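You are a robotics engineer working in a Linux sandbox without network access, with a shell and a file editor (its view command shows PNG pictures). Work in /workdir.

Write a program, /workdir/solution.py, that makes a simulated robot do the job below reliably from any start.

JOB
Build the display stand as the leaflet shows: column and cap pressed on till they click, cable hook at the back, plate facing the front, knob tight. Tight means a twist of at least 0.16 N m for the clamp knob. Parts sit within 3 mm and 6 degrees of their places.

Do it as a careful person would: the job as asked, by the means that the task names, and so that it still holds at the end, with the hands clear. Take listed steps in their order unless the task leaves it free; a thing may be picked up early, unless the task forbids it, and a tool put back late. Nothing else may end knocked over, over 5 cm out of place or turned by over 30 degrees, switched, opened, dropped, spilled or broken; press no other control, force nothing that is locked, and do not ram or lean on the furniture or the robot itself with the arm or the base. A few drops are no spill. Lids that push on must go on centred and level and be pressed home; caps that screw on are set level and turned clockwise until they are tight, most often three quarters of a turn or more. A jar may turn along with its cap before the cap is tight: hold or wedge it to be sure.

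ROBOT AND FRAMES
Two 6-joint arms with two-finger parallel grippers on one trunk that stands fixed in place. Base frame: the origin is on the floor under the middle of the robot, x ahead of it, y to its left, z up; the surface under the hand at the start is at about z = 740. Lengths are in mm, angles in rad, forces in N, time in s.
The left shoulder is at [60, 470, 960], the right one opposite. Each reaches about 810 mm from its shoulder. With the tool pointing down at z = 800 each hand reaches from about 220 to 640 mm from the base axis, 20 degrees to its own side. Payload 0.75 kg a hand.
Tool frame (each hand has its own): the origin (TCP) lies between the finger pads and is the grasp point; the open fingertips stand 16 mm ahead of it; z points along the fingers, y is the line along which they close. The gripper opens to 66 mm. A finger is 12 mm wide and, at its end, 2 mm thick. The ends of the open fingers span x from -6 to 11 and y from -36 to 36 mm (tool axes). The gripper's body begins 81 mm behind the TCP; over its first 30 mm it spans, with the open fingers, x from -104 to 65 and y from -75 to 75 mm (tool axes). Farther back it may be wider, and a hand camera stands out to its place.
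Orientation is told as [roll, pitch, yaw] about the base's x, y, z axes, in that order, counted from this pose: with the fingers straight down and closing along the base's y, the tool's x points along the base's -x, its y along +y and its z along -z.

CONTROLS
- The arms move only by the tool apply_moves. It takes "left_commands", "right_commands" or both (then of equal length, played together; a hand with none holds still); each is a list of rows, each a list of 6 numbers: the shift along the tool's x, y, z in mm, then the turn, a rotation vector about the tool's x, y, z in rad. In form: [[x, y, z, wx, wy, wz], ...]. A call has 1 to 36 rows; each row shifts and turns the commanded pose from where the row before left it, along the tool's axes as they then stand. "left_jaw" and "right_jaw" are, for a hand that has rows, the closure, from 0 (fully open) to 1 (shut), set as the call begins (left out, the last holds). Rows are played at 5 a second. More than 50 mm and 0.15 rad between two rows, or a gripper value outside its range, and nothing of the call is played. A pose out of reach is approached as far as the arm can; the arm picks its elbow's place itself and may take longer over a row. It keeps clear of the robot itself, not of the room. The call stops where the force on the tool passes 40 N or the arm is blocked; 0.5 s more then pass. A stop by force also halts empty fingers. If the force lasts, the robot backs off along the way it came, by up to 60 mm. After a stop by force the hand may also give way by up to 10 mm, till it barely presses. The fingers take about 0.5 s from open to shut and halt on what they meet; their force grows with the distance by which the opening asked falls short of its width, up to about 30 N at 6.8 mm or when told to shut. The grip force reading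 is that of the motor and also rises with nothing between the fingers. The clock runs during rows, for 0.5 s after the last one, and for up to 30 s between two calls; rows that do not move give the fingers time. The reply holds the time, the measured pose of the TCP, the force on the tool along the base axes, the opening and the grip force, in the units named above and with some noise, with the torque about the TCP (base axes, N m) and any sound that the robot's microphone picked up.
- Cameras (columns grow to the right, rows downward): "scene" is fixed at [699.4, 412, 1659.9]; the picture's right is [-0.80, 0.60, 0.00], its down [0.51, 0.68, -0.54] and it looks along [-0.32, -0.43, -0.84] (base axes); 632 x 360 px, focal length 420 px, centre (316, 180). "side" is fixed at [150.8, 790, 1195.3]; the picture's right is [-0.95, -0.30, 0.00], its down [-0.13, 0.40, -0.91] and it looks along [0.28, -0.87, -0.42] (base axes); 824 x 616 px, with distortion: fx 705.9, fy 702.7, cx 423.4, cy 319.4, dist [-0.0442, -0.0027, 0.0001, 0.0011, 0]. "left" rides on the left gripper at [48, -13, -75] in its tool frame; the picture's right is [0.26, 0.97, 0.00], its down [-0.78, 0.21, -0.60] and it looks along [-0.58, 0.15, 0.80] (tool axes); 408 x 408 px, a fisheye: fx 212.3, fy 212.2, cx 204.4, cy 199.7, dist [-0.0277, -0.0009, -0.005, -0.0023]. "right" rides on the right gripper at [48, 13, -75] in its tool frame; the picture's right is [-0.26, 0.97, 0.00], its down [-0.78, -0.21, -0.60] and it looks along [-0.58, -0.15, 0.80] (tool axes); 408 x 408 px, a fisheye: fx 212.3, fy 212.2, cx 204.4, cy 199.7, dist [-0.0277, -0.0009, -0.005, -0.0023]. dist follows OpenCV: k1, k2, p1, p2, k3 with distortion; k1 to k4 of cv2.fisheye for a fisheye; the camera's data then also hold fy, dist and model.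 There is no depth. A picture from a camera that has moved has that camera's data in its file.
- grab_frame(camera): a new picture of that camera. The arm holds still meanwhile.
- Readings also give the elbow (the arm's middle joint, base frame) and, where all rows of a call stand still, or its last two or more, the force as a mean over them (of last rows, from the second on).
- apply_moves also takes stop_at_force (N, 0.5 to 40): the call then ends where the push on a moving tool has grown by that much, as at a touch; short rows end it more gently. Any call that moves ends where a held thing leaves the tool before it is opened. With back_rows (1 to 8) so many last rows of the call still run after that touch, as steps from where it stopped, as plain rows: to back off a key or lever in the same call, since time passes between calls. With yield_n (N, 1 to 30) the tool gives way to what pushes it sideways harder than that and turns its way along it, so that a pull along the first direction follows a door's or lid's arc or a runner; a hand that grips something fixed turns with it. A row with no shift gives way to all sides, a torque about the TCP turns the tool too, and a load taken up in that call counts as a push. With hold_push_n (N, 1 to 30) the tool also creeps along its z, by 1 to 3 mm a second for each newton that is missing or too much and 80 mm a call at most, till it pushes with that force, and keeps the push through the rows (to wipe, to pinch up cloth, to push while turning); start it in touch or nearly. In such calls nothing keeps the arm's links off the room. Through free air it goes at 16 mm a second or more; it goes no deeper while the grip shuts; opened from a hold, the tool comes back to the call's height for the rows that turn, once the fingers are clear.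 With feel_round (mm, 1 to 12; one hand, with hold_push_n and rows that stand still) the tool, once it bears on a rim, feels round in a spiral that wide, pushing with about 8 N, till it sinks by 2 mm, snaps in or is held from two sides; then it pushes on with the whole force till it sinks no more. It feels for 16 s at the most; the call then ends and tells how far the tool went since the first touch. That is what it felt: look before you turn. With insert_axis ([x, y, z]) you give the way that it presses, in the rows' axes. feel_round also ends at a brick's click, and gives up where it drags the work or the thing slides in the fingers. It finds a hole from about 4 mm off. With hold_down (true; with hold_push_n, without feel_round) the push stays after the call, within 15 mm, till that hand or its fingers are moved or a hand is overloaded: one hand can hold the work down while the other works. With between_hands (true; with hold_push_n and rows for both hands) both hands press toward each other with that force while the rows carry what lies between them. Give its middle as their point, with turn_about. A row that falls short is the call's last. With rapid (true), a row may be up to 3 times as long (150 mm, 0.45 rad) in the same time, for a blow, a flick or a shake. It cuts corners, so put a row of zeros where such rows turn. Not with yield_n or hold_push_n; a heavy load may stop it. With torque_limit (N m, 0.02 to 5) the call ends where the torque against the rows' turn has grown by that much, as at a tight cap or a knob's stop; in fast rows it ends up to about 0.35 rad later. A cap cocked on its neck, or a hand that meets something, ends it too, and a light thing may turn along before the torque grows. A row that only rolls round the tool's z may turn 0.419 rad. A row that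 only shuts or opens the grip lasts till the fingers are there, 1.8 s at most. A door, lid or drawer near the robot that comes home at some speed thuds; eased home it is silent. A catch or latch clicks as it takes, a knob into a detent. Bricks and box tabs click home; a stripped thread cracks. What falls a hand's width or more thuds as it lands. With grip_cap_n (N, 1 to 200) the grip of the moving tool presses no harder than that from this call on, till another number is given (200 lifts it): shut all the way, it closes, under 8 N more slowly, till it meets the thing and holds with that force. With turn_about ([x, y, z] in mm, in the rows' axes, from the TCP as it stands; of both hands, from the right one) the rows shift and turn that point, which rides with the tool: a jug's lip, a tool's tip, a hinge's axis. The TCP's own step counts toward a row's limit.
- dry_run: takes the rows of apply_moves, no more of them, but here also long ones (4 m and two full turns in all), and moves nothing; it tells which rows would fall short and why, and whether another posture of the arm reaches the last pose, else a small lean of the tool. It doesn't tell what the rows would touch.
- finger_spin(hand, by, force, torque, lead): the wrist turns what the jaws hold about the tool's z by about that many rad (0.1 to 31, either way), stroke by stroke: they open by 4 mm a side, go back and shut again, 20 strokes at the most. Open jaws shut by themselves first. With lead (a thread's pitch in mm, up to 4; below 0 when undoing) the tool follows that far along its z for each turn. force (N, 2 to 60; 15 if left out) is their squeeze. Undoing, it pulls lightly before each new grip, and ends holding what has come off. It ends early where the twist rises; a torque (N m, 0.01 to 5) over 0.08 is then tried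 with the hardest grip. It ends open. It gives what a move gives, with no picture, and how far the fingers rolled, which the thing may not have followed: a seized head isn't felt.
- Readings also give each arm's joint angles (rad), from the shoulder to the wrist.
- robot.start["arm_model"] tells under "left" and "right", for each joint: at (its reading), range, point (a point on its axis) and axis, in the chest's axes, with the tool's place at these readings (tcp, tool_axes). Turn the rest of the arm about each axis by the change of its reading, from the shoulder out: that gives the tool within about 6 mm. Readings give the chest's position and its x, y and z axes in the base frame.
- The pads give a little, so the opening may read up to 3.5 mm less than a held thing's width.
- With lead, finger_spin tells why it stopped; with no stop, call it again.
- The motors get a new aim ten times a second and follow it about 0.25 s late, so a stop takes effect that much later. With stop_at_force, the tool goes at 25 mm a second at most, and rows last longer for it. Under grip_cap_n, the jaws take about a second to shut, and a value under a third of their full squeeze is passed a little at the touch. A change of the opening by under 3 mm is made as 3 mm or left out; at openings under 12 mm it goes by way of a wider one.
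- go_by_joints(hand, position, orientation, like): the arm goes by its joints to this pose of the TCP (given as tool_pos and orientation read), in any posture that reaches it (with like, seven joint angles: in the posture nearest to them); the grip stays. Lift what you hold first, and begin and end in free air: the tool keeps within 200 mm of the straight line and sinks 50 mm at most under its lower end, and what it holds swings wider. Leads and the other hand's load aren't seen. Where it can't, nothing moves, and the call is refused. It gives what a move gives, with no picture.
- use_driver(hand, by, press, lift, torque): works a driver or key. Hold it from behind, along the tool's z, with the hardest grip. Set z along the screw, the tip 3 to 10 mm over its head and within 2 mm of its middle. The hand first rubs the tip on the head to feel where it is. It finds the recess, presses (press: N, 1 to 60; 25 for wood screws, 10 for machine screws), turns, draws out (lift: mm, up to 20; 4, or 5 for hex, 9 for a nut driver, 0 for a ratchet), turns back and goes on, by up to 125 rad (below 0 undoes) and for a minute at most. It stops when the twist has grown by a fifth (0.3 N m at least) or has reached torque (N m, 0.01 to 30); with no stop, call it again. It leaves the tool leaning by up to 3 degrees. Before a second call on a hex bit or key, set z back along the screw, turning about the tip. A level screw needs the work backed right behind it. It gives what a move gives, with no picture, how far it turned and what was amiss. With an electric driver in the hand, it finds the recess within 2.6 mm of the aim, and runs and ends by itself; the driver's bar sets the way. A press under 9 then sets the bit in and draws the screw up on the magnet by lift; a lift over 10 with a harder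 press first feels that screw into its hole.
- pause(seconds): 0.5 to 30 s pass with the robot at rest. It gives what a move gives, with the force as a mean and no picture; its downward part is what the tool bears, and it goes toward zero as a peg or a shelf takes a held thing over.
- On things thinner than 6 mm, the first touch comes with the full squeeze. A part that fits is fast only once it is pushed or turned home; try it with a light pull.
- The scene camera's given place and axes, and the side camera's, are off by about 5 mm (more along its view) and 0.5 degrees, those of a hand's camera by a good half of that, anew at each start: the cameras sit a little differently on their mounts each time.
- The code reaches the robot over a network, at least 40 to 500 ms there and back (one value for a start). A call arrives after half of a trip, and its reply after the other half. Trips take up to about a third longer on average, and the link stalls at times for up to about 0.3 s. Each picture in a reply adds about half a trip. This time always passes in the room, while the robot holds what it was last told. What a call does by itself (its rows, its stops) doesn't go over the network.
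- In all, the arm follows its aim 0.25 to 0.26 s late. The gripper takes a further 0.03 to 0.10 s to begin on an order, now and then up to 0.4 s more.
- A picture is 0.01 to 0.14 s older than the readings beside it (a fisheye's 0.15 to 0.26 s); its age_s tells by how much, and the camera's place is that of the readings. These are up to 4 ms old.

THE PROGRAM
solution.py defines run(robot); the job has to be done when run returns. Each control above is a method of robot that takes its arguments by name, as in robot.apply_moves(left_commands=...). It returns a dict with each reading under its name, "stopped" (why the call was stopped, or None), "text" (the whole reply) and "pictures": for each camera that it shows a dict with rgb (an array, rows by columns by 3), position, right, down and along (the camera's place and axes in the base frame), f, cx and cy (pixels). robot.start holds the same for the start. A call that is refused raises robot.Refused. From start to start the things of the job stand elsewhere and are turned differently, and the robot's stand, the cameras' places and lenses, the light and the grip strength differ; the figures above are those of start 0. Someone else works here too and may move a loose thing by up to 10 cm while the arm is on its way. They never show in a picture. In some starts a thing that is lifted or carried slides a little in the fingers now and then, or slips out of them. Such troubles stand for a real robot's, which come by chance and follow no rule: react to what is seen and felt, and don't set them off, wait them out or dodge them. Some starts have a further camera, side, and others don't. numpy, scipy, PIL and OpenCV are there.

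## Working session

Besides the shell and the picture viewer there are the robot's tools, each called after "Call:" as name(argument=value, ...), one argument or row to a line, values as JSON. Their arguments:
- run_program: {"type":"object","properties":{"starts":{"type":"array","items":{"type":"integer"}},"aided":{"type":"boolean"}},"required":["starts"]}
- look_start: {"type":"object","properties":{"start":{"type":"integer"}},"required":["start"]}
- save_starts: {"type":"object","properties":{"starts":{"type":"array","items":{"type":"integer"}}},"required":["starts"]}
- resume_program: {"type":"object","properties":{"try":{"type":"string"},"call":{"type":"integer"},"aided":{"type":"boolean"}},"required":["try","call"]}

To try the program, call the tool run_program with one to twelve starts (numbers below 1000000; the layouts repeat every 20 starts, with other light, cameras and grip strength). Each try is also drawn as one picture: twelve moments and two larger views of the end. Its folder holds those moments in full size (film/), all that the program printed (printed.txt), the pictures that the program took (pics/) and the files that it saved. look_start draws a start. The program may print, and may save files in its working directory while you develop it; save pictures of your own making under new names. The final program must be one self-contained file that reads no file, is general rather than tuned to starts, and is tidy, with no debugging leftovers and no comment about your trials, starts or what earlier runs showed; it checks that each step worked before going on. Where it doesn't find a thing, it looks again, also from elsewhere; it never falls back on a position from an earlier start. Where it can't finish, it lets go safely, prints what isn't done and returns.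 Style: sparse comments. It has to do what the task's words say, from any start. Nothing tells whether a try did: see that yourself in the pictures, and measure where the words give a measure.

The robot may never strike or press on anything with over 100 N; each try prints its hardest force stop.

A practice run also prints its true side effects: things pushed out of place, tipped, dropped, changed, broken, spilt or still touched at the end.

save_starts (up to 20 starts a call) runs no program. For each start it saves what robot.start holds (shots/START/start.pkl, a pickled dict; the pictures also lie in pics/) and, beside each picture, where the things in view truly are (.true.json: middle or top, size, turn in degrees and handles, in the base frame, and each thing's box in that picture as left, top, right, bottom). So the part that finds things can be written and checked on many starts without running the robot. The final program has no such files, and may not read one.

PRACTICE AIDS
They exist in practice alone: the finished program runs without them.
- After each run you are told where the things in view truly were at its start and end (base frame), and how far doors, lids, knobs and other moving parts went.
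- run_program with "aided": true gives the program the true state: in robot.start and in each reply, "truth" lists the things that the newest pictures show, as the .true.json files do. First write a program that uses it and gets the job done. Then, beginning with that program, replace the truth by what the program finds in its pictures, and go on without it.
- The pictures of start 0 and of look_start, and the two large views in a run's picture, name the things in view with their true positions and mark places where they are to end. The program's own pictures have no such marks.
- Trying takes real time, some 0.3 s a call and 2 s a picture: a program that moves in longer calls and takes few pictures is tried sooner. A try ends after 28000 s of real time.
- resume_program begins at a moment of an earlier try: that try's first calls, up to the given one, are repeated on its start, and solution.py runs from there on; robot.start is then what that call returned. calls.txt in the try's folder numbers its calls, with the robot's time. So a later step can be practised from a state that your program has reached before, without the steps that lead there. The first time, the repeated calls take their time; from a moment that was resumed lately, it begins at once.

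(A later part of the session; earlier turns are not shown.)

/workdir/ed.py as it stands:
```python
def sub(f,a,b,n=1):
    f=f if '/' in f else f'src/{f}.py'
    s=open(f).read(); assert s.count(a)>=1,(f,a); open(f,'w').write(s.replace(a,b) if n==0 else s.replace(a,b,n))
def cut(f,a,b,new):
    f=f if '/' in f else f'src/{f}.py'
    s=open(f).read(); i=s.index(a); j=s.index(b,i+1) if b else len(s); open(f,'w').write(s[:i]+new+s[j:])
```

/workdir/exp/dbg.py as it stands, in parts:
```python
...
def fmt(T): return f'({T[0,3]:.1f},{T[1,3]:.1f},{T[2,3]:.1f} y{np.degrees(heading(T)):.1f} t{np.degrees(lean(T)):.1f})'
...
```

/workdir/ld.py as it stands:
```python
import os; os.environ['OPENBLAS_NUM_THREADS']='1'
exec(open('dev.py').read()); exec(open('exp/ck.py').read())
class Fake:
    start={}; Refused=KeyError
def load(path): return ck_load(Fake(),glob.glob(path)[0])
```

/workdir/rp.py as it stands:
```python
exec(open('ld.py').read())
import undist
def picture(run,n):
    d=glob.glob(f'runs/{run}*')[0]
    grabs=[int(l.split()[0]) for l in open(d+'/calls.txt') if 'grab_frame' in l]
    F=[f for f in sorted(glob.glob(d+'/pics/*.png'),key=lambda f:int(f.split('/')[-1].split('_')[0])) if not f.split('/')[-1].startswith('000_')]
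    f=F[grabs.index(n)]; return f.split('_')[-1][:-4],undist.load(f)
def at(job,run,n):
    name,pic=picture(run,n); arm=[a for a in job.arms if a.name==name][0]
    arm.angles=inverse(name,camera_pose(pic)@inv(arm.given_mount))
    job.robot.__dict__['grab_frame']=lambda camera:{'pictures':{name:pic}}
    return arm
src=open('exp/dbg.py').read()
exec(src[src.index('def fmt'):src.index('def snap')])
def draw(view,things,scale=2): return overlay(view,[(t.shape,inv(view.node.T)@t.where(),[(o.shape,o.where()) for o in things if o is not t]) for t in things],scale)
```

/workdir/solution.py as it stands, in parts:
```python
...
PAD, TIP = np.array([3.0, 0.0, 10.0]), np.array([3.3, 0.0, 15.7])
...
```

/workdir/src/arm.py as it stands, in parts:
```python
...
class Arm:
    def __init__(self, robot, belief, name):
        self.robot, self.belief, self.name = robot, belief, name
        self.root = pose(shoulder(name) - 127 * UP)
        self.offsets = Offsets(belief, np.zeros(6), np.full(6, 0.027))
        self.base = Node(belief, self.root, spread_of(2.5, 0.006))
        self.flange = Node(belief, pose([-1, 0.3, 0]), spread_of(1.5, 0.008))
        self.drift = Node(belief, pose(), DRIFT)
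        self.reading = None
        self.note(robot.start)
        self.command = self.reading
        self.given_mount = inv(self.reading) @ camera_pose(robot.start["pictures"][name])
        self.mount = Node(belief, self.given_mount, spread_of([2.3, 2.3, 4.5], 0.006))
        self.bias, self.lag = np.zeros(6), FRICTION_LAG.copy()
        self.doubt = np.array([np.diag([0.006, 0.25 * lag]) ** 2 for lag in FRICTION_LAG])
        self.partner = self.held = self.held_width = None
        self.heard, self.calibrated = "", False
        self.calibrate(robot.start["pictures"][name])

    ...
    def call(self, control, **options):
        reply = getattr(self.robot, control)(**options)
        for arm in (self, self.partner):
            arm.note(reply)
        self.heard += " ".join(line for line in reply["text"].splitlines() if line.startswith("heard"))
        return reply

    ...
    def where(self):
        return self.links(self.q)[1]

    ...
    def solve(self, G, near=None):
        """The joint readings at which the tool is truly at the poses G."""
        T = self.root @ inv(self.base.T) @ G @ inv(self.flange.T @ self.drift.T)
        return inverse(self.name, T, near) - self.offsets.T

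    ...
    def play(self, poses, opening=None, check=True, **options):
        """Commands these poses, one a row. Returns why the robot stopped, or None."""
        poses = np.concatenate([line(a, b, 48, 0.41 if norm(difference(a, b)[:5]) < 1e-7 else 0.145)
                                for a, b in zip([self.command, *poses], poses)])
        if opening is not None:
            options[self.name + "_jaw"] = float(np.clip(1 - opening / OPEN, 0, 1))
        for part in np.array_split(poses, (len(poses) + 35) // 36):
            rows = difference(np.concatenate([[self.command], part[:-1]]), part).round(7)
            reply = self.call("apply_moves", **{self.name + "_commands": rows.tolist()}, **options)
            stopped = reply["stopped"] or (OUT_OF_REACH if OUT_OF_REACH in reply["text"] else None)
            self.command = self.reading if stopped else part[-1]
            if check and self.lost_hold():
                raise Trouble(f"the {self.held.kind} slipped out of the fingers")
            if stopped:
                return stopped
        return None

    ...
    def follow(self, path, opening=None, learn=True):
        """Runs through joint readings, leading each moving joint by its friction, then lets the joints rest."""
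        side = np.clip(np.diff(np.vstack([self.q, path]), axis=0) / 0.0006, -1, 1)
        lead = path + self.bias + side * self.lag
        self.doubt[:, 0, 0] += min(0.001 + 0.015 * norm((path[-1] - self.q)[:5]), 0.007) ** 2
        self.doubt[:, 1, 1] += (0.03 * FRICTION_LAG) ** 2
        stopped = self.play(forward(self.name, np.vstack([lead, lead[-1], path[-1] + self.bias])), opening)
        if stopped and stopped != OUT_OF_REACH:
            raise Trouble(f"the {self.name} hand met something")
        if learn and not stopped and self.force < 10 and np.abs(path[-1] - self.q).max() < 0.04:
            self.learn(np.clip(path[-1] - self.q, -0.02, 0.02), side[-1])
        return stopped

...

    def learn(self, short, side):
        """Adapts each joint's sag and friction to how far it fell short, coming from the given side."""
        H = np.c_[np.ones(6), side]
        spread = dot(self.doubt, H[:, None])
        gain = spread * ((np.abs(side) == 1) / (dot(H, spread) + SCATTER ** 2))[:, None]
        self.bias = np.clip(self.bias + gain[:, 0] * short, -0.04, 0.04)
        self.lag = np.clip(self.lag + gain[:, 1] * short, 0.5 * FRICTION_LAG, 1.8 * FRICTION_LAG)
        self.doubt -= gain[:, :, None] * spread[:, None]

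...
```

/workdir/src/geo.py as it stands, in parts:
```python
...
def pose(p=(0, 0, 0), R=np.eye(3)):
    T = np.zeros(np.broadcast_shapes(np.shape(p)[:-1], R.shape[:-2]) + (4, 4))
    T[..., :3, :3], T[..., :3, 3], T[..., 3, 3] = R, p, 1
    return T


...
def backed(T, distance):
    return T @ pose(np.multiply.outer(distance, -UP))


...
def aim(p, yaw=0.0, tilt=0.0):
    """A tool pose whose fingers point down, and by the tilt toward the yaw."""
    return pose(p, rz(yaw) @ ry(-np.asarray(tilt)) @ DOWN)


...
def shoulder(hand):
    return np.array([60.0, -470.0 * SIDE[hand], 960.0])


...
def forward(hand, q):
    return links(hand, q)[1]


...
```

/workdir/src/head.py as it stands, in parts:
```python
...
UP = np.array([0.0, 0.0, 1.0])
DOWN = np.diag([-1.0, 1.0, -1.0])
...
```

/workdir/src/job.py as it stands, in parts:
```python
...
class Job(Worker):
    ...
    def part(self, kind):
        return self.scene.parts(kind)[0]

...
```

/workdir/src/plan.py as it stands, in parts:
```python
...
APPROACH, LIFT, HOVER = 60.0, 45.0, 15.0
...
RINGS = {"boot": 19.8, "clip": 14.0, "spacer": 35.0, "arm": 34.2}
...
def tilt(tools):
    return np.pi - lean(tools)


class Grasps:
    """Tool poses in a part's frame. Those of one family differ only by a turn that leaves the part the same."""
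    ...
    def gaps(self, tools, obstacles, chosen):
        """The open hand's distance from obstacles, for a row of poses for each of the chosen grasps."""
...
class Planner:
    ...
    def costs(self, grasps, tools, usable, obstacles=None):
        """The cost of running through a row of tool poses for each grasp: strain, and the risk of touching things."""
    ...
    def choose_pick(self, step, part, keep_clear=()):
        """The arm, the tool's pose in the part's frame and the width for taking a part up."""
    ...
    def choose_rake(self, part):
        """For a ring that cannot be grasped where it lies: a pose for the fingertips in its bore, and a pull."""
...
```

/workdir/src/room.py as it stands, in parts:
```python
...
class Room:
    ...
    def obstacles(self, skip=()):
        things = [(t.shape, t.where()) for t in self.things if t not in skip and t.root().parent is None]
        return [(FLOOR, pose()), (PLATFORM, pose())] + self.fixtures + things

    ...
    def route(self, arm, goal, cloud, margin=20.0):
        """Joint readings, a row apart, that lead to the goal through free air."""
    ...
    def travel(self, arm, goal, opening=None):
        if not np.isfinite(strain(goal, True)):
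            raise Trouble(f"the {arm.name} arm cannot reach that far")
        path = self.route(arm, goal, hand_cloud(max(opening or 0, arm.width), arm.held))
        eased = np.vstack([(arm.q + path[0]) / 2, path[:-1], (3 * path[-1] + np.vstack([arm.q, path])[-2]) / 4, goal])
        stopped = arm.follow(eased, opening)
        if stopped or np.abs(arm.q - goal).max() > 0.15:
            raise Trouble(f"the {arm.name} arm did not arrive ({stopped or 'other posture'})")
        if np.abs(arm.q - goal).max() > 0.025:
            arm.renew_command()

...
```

```bash
cd /workdir; python3 - <<'EOF'
from ed import *
sub('room','''        if np.abs(arm.q - goal).max() > 0.025:
            arm.renew_command()''','')
sub('room','''or 'other posture'})")

''','''or 'other posture'})")
''')
sub('room','''        path = self.route(arm, goal,''','''        if arm.adrift:
            arm.renew_command()
        path = self.route(arm, goal,''')
cut('arm','        if learn and not stopped and self.force','    def learn(','''        self.adrift |= np.abs(path[-1] - self.q).max() > 0.04
        if learn and not stopped and self.force < 10 and np.abs(path[-1] - self.q).max() < 0.04:
            self.learn(np.clip(path[-1] - self.q, -0.02, 0.02), side[-1])
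        return stopped

    def renew_command(self):
        """Gives the commanded pose outright: rows only add to it, and the robot resets it under overload."""
        T = forward(self.name, self.q + self.bias)
        angles = Rotation.from_matrix(T[:3, :3] @ DOWN).as_euler("xyz")
        with contextlib.suppress(self.robot.Refused):
            self.call("go_by_joints", hand=self.name, position=T[:3, 3].tolist(), orientation=angles.tolist(),
                      like=np.insert(self.angles, 2, 0).tolist())
            self.command, self.adrift = T, False

''')
sub('arm','''            self.command = self.reading if stopped else part[-1]
''','''            self.command = self.reading if stopped else part[-1]
            self.adrift |= bool(stopped) or self.force > 30
''')
sub('arm','''self.heard, self.calibrated = "", False''','''self.heard, self.calibrated, self.adrift = "", False, False''')
EOF
sed -n '/def travel/,/def withdraw/p' src/room.py; cat dev.py; cat > t20.py <<'EOF'
exec(open('rp.py').read())
job=load('runs/025_start19/ck_0082_boot.pkl')
for t in job.scene.things: print(t.kind,fmt(t.where()))
step=job.steps[1]; part=job.part('boot')
try: print(job.planner.choose_pick(step,part))
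except Trouble as e: print(e)
try: print(job.planner.choose_rake(part))
except Trouble as e: print(e)
EOF
python3 t20.py
```

```text
    def travel(self, arm, goal, opening=None):
        if not np.isfinite(strain(goal, True)):
            raise Trouble(f"the {arm.name} arm cannot reach that far")
        if arm.adrift:
            arm.renew_command()
        path = self.route(arm, goal, hand_cloud(max(opening or 0, arm.width), arm.held))
        eased = np.vstack([(arm.q + path[0]) / 2, path[:-1], (3 * path[-1] + np.vstack([arm.q, path])[-2]) / 4, goal])
        stopped = arm.follow(eased, opening)
        if stopped or np.abs(arm.q - goal).max() > 0.15:
            raise Trouble(f"the {arm.name} arm did not arrive ({stopped or 'other posture'})")

    def withdraw(self, arm):
import sys,pickle,glob,time,os
exec(open('build.py').read())
exec(compile(source(os.environ.get('MODS','').split() or None),'program','exec'))
from undist import sheet
from truth import truth
exec(open('exp/util.py').read())
def load_survey(s):
    st,log=pickle.load(open(glob.glob(f'runs/0[12][90]_start{s}/survey.pkl')[0],'rb'))
    tl=list(st['truth'])
    for l in log:
        tl+=[t for t in l[2]['truth'] if not any(o['name']==t['name'] and norm(np.array(o['centre'])-t['centre'])<5 for o in tl)]
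    return st,log,tl
board (535.5,-103.0,748.3 y-178.1 t0.1)
foot (517.2,-59.9,748.0 y-152.9 t0.0)
cap (429.7,63.7,747.9 y-178.1 t0.0)
knob (554.3,-388.0,747.9 y-160.7 t0.0)
boot (647.4,52.9,747.9 y-170.9 t0.0)
arm (433.2,-352.6,748.0 y86.8 t0.1)
clip (527.5,43.0,747.7 y-8.9 t0.1)
plate (627.1,-290.5,786.2 y-178.3 t3.3)
spacer (540.2,285.9,740.0 y-99.3 t0.1)
spacer (399.2,203.3,748.0 y-165.3 t0.4)
column (517.2,-59.9,762.0 y-152.9 t0.0)
washer (635.0,-386.0,753.4 y-175.9 t0.8)
neither hand can get at the boot
neither hand can get at the boot
```

```bash
cd /workdir; cat > t20.py <<'EOF'
exec(open('rp.py').read())
job=load('runs/025_start19/ck_0082_boot.pkl')
step=job.steps[1]; part=job.part('boot'); P=job.planner
tools = [aim((RINGS[part.kind] - 8) * UP, yaw, slant) @ pose(-TIP) for yaw in np.arange(16) * np.pi / 8 for slant in np.arange(0, 0.8, 0.1)]
grasps = Grasps(part.kind, tools, 0, 0.0, range(len(tools)), 0.5)
G = part.where() @ grasps.tool
ways = backed(G[:, None], np.array([APPROACH, APPROACH / 2, 0]))
obs=job.scene.obstacles([part])
c0=P.costs(grasps, ways, tilt(G) < 1.1)
print(c0.reshape(2,16,8).round(1))
for o in obs:
    g=grasps.gaps(ways,[o],np.ones(len(tools),bool)).min(1)
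    if g.min()<5: print(o[0].centre,g.reshape(16,8).round(0))
print(job.arms[0].offsets.T, job.arms[1].offsets.T)
import pickle
L=pickle.load(open('lay/19.pkl','rb')); print([(k,fmt(T)) for k,T in L])
EOF
python3 t20.py; ls runs/025_start19/ | head -60
```

```text
[[[inf inf inf inf inf inf inf inf]
  [inf inf inf inf inf inf inf inf]
  [inf inf inf inf inf inf inf inf]
  [inf inf inf inf inf inf inf inf]
  [inf inf inf inf inf inf inf inf]
  [inf inf inf inf inf inf inf inf]
  [inf inf inf inf inf inf inf inf]
  [inf inf inf inf inf inf inf inf]
  [inf inf inf inf inf inf inf inf]
  [inf inf inf inf inf inf inf inf]
  [inf inf inf inf inf inf inf inf]
  [inf inf inf inf inf inf inf inf]
  [inf inf inf inf inf inf inf inf]
  [inf inf inf inf inf inf inf inf]
  [inf inf inf inf inf inf inf inf]
  [inf inf inf inf inf inf inf inf]]

 [[inf inf inf inf inf inf inf inf]
  [inf inf inf inf inf inf inf inf]
  [inf inf inf inf inf inf inf inf]
  [inf inf inf inf inf inf inf inf]
  [inf inf inf inf inf inf inf inf]
  [inf inf inf inf inf inf inf inf]
  [inf inf inf inf inf inf inf inf]
  [inf inf inf inf inf inf inf inf]
  [inf inf inf inf inf inf inf inf]
  [inf inf inf inf inf inf inf inf]
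  [inf inf inf inf inf inf inf inf]
  [inf inf inf inf inf inf inf inf]
  [inf inf inf inf inf inf inf inf]
  [inf inf inf inf inf inf inf inf]
  [inf inf inf inf inf inf inf inf]
  [inf inf inf inf inf inf inf inf]]]
[-333.    0.  127.] [[  8.   8.   8.   8.  -0. -10. -22. -39.]
 [  8.   8.   8.   8.   0.  -8. -17. -31.]
 [  8.   8.   8.   8.   8.   5.  -2.  -9.]
 [  8.   8.   8.   8.   8.   8.   8.   2.]
 [  8.   8.   8.   8.   8.   8.   8.   8.]
 [  8.   8.   8.   8.   8.   8.   8.   8.]
 [  8.   8.   8.   8.   8.   8.   8.   8.]
 [  8.   8.   8.   8.   8.   8.   8.   8.]
 [  8.   8.   8.   8.   8.   8.   8.   8.]
 [  8.   8.   8.   8.   8.   8.   8.   8.]
 [  8.   8.   8.   8.   8.   8.   8.   8.]
 [  8.   8.   8.   8.   8.   8.   8.   8.]
 [  8.   8.   8.   8.   8.   8.   8.   8.]
 [  8.   8.   8.   8.   8.   7.   0.  -6.]
 [  8.   8.   8.   8.   4.  -5. -13. -23.]
 [  8.   8.   8.   8.  -2. -11. -22. -38.]]
[  0.   0. 100.] [[ 8.  8.  8.  8.  8.  8.  8.  8.]
 [ 8.  8.  8.  8.  8.  8.  8.  8.]
 [ 8.  8.  8.  8.  8.  8.  8.  8.]
 [ 8.  8.  8.  8.  8.  8.  8.  8.]
 [ 8.  8.  8.  8.  8.  8.  8.  8.]
 [ 8.  8.  8.  8.  8.  8.  8.  8.]
 [ 8.  8.  8.  8.  8.  8.  8.  8.]
 [ 8.  8.  8.  8.  8.  8.  8.  8.]
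 [ 8.  8.  8.  8.  8.  8.  8. -3.]
 [ 8.  8.  8.  8.  8.  5. -7. -7.]
 [ 8.  8.  8.  8.  8.  6. -7. -8.]
 [ 8.  8.  8.  8.  8.  8.  8.  2.]
 [ 8.  8.  8.  8.  8.  8.  8.  8.]
 [ 8.  8.  8.  8.  8.  8.  8.  8.]
 [ 8.  8.  8.  8.  8.  8.  8.  8.]
 [ 8.  8.  8.  8.  8.  8.  8.  8.]]
[-0.01 -0.   -0.    0.06 -0.01 -0.07] [-0.01  0.01 -0.01  0.    0.02 -0.01]
[('board', '(535.4,-102.0,748.4 y-178.1 t0.0)'), ('foot', '(590.4,-100.3,747.8 y-178.1 t0.1)'), ('cap', '(429.5,64.8,748.0 y-178.3 t0.0)'), ('knob', '(554.9,-388.6,748.1 y-161.6 t8.3)'), ('boot', '(647.6,53.8,747.9 y-171.3 t0.1)'), ('arm', '(433.6,-351.8,747.9 y86.8 t0.0)'), ('clip', '(527.8,44.1,747.9 y-8.6 t0.0)'), ('plate', '(627.7,-289.6,785.5 y-178.3 t3.3)'), ('spacer', '(539.7,287.3,739.8 y-99.5 t0.1)'), ('spacer', '(401.3,206.1,747.7 y-166.4 t4.8)'), ('column', '(621.8,171.7,748.0 y-178.0 t0.1)'), ('washer', '(636.0,-385.0,752.2 y177.7 t4.3)')]
calls.txt
ck_0026_column.pkl
ck_0051_column.pkl
ck_0061_column.pkl
ck_0080_column.pkl
ck_0082_boot.pkl
film
film.png
pics
printed.txt
solution.py
v0028_foot.jpg
v0030_foot.jpg
v0051_foot.jpg
v0054_column.jpg
v0056_column.jpg
v0061_column.jpg
v0063_column.jpg
v0067_column.jpg
v0072_column.jpg
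v0082_foot.jpg
v0082_post_column.jpg
```

```bash
cd /workdir; cat >> t20.py <<'EOF'
st=pickle.load(open('shots/0/start.pkl','rb'))
for j in st['arm_model']['left']['joints'] if isinstance(st['arm_model']['left'],dict) and 'joints' in st['arm_model']['left'] else [st['arm_model']['left']]: print(j)
for a in job.arms:
  x,y,_=part.T[:3,3]-shoulder(a.name)
  for sl in np.arange(0.3,1.3,0.1):
    G=aim(part.T[:3,3]+11.8*UP,np.arctan2(y,x),sl)@pose(-TIP)
    print(a.name,round(sl,1),a.solve(G), a.solve(backed(G,60)))
EOF
python3 t20.py | tail -32
```

```text
 [ 8.  8.  8.  8.  8.  8.  8.  8.]
 [ 8.  8.  8.  8.  8.  8.  8. -3.]
 [ 8.  8.  8.  8.  8.  5. -7. -7.]
 [ 8.  8.  8.  8.  8.  6. -7. -8.]
 [ 8.  8.  8.  8.  8.  8.  8.  2.]
 [ 8.  8.  8.  8.  8.  8.  8.  8.]
 [ 8.  8.  8.  8.  8.  8.  8.  8.]
 [ 8.  8.  8.  8.  8.  8.  8.  8.]
 [ 8.  8.  8.  8.  8.  8.  8.  8.]]
[-0.01 -0.   -0.    0.06 -0.01 -0.07] [-0.01  0.01 -0.01  0.    0.02 -0.01]
[('board', '(535.4,-102.0,748.4 y-178.1 t0.0)'), ('foot', '(590.4,-100.3,747.8 y-178.1 t0.1)'), ('cap', '(429.5,64.8,748.0 y-178.3 t0.0)'), ('knob', '(554.9,-388.6,748.1 y-161.6 t8.3)'), ('boot', '(647.6,53.8,747.9 y-171.3 t0.1)'), ('arm', '(433.6,-351.8,747.9 y86.8 t0.0)'), ('clip', '(527.8,44.1,747.9 y-8.6 t0.0)'), ('plate', '(627.7,-289.6,785.5 y-178.3 t3.3)'), ('spacer', '(539.7,287.3,739.8 y-99.5 t0.1)'), ('spacer', '(401.3,206.1,747.7 y-166.4 t4.8)'), ('column', '(621.8,171.7,748.0 y-178.0 t0.1)'), ('washer', '(636.0,-385.0,752.2 y177.7 t4.3)')]
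{'at': [0.88418, 0.17733, 0.00017, 1.37776, 0.00105, 1.60727, 0.88069], 'range': [[-3.05433, 3.05433], [-1.81514, 1.22173], [0.0, 0.0], [0.03491, 3.10669], [-3.05433, 3.05433], [-1.8326, 2.19911], [-3.05433, 3.05433]], 'point': [[60.0, 470.0, -48.1], [60.0, 470.0, 0.0], [60.0, 470.0, 0.0], [130.7, 383.8, 284.8], [257.5, 229.1, 288.0], [320.9, 151.8, 289.5], [319.4, 153.4, 184.8]], 'axis': [[0.0, 0.0, -1.0], [0.7734, 0.6339, 0.0], [0.0, 0.0, 0.0], [0.7734, 0.6339, 0.0], [-0.6339, 0.7733, -0.0158], [0.7734, 0.6339, -0.001], [0.0139, -0.0154, 0.9998]], 'slides': [False, False, False, False, False, False, False], 'tcp': [318.2, 154.8, 89.8], 'tool_axes': [[-0.9999, 0.0026, 0.0131], [0.0028, 0.9999, 0.0154], [-0.0131, 0.0154, -0.9998]]}
left 0.3 [ 0.64  1.37  0.2  -0.06  1.29  0.08] [ 0.64  1.28  0.2  -0.06  1.38  0.08]
left 0.4 [ 0.64  1.38  0.2  -0.06  1.18  0.08] [ 0.64  1.29  0.2  -0.06  1.27  0.08]
left 0.5 [ 0.64  1.39  0.2  -0.06  1.06  0.08] [ 0.64  1.09  0.63 -0.07  0.93  0.08]
left 0.6 [ 0.64  1.29  0.46 -0.07  0.81  0.08] [ 0.64  0.97  0.92 -0.07  0.67  0.08]
left 0.7 [ 0.64  1.17  0.74 -0.07  0.55  0.08] [ 0.64  0.91  1.11 -0.07  0.44  0.08]
left 0.8 [ 0.64  1.12  0.9  -0.07  0.34  0.08] [ 0.64  0.87  1.25 -0.08  0.24  0.09]
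left 0.9 [ 0.64  1.09  1.01 -0.09  0.15  0.1 ] [ 0.64  0.86  1.36 -0.2   0.04  0.22]
left 1.0 [ 0.64  1.09  1.09  0.04 -0.02 -0.03] [ 0.64  0.86  1.45 -0.04 -0.15  0.05]
left 1.1 [ 0.64  1.09  1.15 -0.04 -0.19  0.06] [ 0.64  0.88  1.51 -0.05 -0.33  0.06]
left 1.2 [ 0.64  1.12  1.19 -0.05 -0.35  0.06] [ 0.64  0.92  1.54 -0.05 -0.51  0.07]
right 0.3 [0.73 1.36 0.2  0.   1.26 0.01] [0.73 1.28 0.2  0.   1.34 0.01]
right 0.4 [0.73 1.37 0.2  0.   1.15 0.01] [0.73 1.29 0.2  0.   1.23 0.01]
right 0.5 [0.73 1.39 0.2  0.   1.04 0.  ] [0.73 1.31 0.2  0.   1.12 0.01]
right 0.6 [0.73 1.4  0.2  0.   0.92 0.  ] [0.73 1.33 0.2  0.   1.   0.  ]
right 0.7 [0.73 1.42 0.2  0.   0.8  0.  ] [0.73 1.35 0.2  0.   0.87 0.  ]
right 0.8 [0.73 1.45 0.2  0.   0.68 0.  ] [0.73 1.17 0.64 0.   0.52 0.  ]
right 0.9 [0.74 1.47 0.2  0.   0.55 0.  ] [0.73 1.1  0.85 0.01 0.28 0.  ]
right 1.0 [0.74 1.51 0.2  0.   0.42 0.  ] [ 0.74  1.07  0.99  0.02  0.07 -0.01]
right 1.1 [0.74 1.49 0.29 0.01 0.24 0.  ] [ 0.74  1.07  1.08 -0.02 -0.12  0.02]
right 1.2 [ 0.74  1.44  0.48  0.05  0.01 -0.05] [ 0.74  1.09  1.14 -0.01 -0.3   0.01]
```

View /workdir/runs/025_start19/film.png

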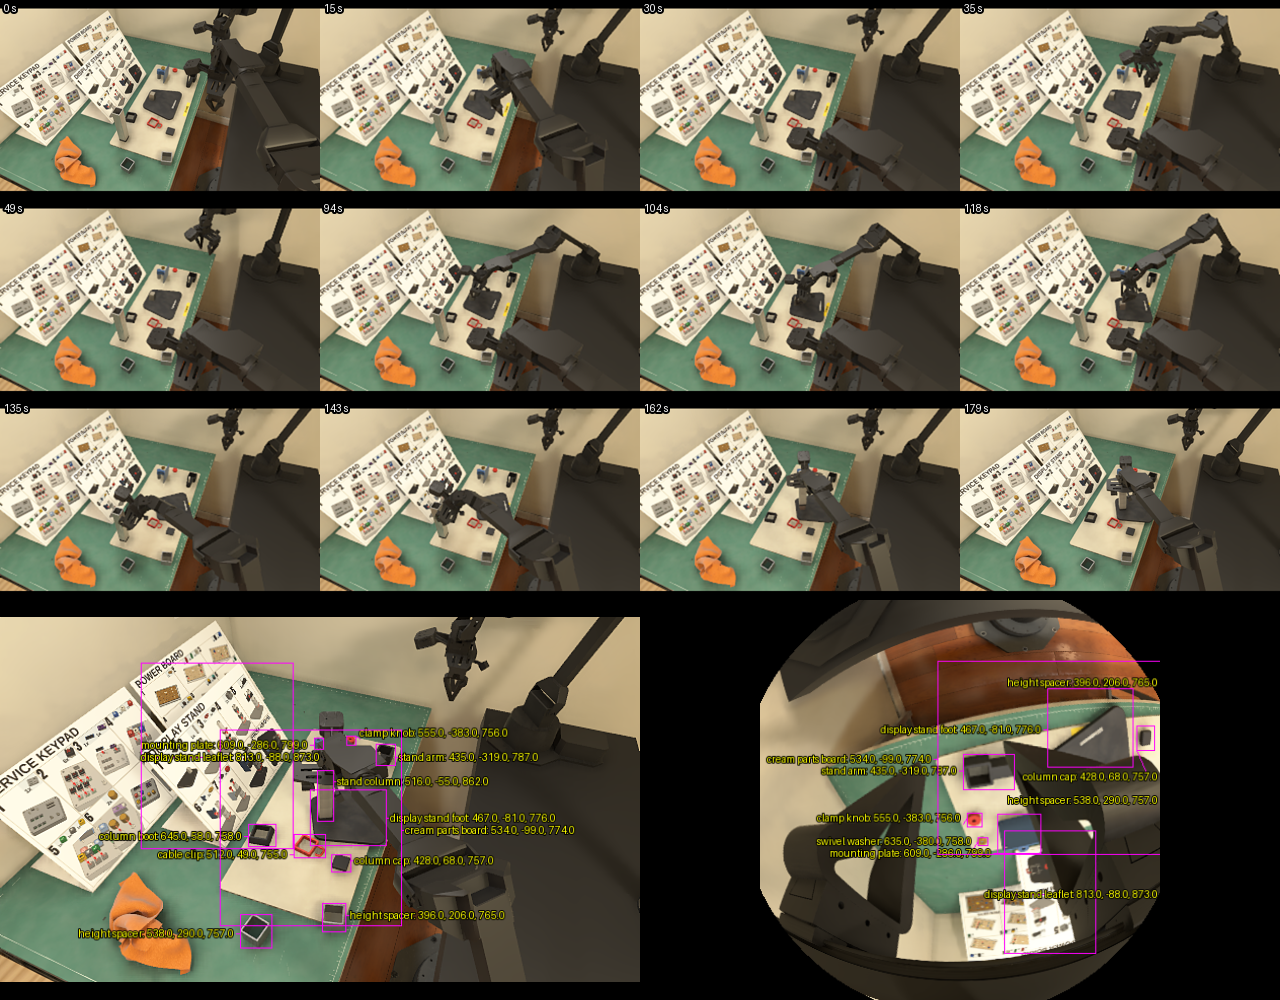

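```bash
cd /workdir; grep -B1 -A12 "  rake" runs/02*/printed.txt | grep -v " learn " | cut -c1-250 | head -60; ROUTE=1 timeout 500 python3 t13.py 19 14 13 10 7
```

```text
runs/025_start7/printed.txt-[86] == boot real 926 sim 192
runs/025_start7/printed.txt:[86]   rake [-13.39  32.34   0.  ]
runs/025_start7/printed.txt-[86]   reach left boot at (583.7,36.1,747.9 y-179.3 t0.0) tilt 29 q [ 0.71  1.11  0.77  0.02  0.73 -0.11] true[585.0, 30.0, 758.0] y-180 t0 mine[584.  36. 758.]
runs/025_start7/printed.txt-[88]     refit boot 0.78 moved [-0.3 -0.2 0.1 0.0 0.0 0.2]
runs/025_start7/printed.txt-[90]     refit boot 0.73 moved [0.0 -0.1 0.3 0.0 0.1 -0.1]
runs/025_start7/printed.txt-[90]     settle 2.4 in 0 calls [0.4 -2.2 -0.7 0.4 0.3 -0.1]
runs/025_start7/printed.txt-[91]     settle 1.1 in 0 calls [-0.8 -0.2 0.9 0.1 -0.0 0.3]
runs/025_start7/printed.txt-[93]     withdraw left
runs/025_start7/printed.txt-[95]     refit boot 0.73 moved [4.2 -2.7 -0.2 -0.0 -0.1 -5.0]
runs/025_start7/printed.txt:[95]   raked (566.2,71.4,748.0 y175.8 t0.1) true[569.0, 66.0, 758.0] y-185 t0 mine[566.  71. 758.]
runs/025_start7/printed.txt-[95] == boot real 1007 sim 211
runs/025_start7/printed.txt-[95]   reach left boot at (566.2,71.4,748.0 y175.8 t0.1) tilt 37 q [ 0.83  1.    1.08 -0.74  0.64  1.21] true[569.0, 66.0, 758.0] y-185 t0 mine[566.  71. 758.]
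runs/025_start7/printed.txt-[97]     refit boot 0.73 moved [-0.6 0.0 0.0 0.0 0.1 -0.2]
runs/025_start7/printed.txt-[99]     refit boot 0.66 moved [-0.3 -0.4 -0.0 -0.0 0.0 0.1]
runs/025_start7/printed.txt-[99]     settle 1.9 in 0 calls [0.1 -1.0 -2.1 0.3 0.2 0.1]
runs/025_start7/printed.txt-[100]     settle 1.5 in 0 calls [0.4 -1.1 -1.0 -0.2 0.2 -0.3]
runs/025_start7/printed.txt-[101]     grip 0 -> 53.4
runs/025_start7/printed.txt-[103]     refit boot 0.55 moved [-1.9 0.0 0.8 0.2 -0.4 -0.7]
runs/025_start7/printed.txt-[103]   picked width 53.4 off [-0.8 0.1 1.8 0.6 0.7 0.4]
19 DRAG:r90dir-23t22 colu:lt45e1.3>0.3t45e0.8l0 RAKE:lt40e0.7 [-55.  23.   0.] boot:lt45e0.9>0.6t45e0.7l78 clip:lt22e0.9 PUT clip:rt38e0.8>0.3t38e1.3l59 spac:lt45e1.0>0.5t45e0.6l30 spac:lt48e1.1>0.5t52e0.9l0 arm:rt15e1.8>0.0t15e0.9l0 wash:rt4e0.9>0.0t1e0.8l0 plat:rt11e1.0>0.0t9e1.0l0 cap:rt37e0.7>0.2t38e1.3l0 knob:rt8e1.4>0.0t1e0.9l0 (41s)
14 clip:rt14e1.0 PUT DRAG:r80dir-63t45 DRAG:l100dir23t38 colu:lt24e0.7 PUT colu:rt30e1.4>0.1t30e0.9l0 boot:lt22e0.9 PUT boot:rt38e1.6>0.5t38e1.1l78 clip:rt0e1.5 PUT clip:rt38e1.8>0.3t38e1.1l59 spac:lt52e1.4>0.5t52e0.8l18 spac:lt53e1.2>0.4t52e0.8l0 arm:rt15e1.9>0.3t15e0.7l0 wash:rt11e1.0>0.0t9e0.9l0 plat:rt18e1.0>0.0t16e1.1l0 cap:lt52e1.6>0.4t52e0.9l0 knob:rt0e1.3>1.5t1e0.6l0 (70s)
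13 DRAG:r80dir-124t0 colu:lt38e1.3>0.2t38e0.8l0 boot:lt37e0.8>0.5t38e0.7l78 clip:lt0e1.0 PUT clip:rt38e1.0>0.4t38e1.8l59 spac:lt24e0.9>0.4t38e0.7l36 spac:lt38e1.6>0.4t38e0.7l0 arm:rt0e1.7>0.0t0e0.8l6 wash:rt6e0.9>0.0t6e0.9l0 plat:rt18e1.0 PUT plat:rt37e1.1>0.0t6e0.8l0 cap:lt38e1.7>0.3t38e0.7l0 knob:rt0e1.3>0.8t1e0.5l0 (30s)
10 DRAG:r70dir-32t15 colu:lt38e1.4>0.2t38e0.8l0 boot:lt45e1.4>0.5t45e0.9l78 clip:lt0e0.9 PUT clip:rt38e0.9>0.3t38e1.2l59 spac:lt45e1.8>0.3t45e0.9l30 spac:lt45e1.6>0.3t45e0.9l0 arm:rt15e1.7>0.3t15e0.9l0 wash:rt5e1.3>0.0t1e0.8l0 plat:rt11e1.3>0.0t9e1.0l0 cap:rt30e0.8>0.1t30e1.1l0 knob:rt5e1.6>0.0t1e0.8l0 (21s)
7 DRAG:r70dir-56t8 colu:lt45e1.3>0.2t45e0.8l0 boot:lt45e0.8>0.9t45e0.6l78 clip:lt0e0.8 PUT clip:rt38e0.9>0.3t38e1.3l59 spac:lt30e1.0>0.9t45e0.6l30 spac:lt39e1.8>0.9t45e0.6l0 arm:rt15e1.9>0.4t15e1.0l0 wash:rt15e1.4>0.0t9e1.1l0 plat:rt3e1.1>0.0t1e0.9l0 cap:rt22e1.2>0.1t22e0.9l0 knob:rt0e1.6>0.0t1e0.9l0 (22s)
```

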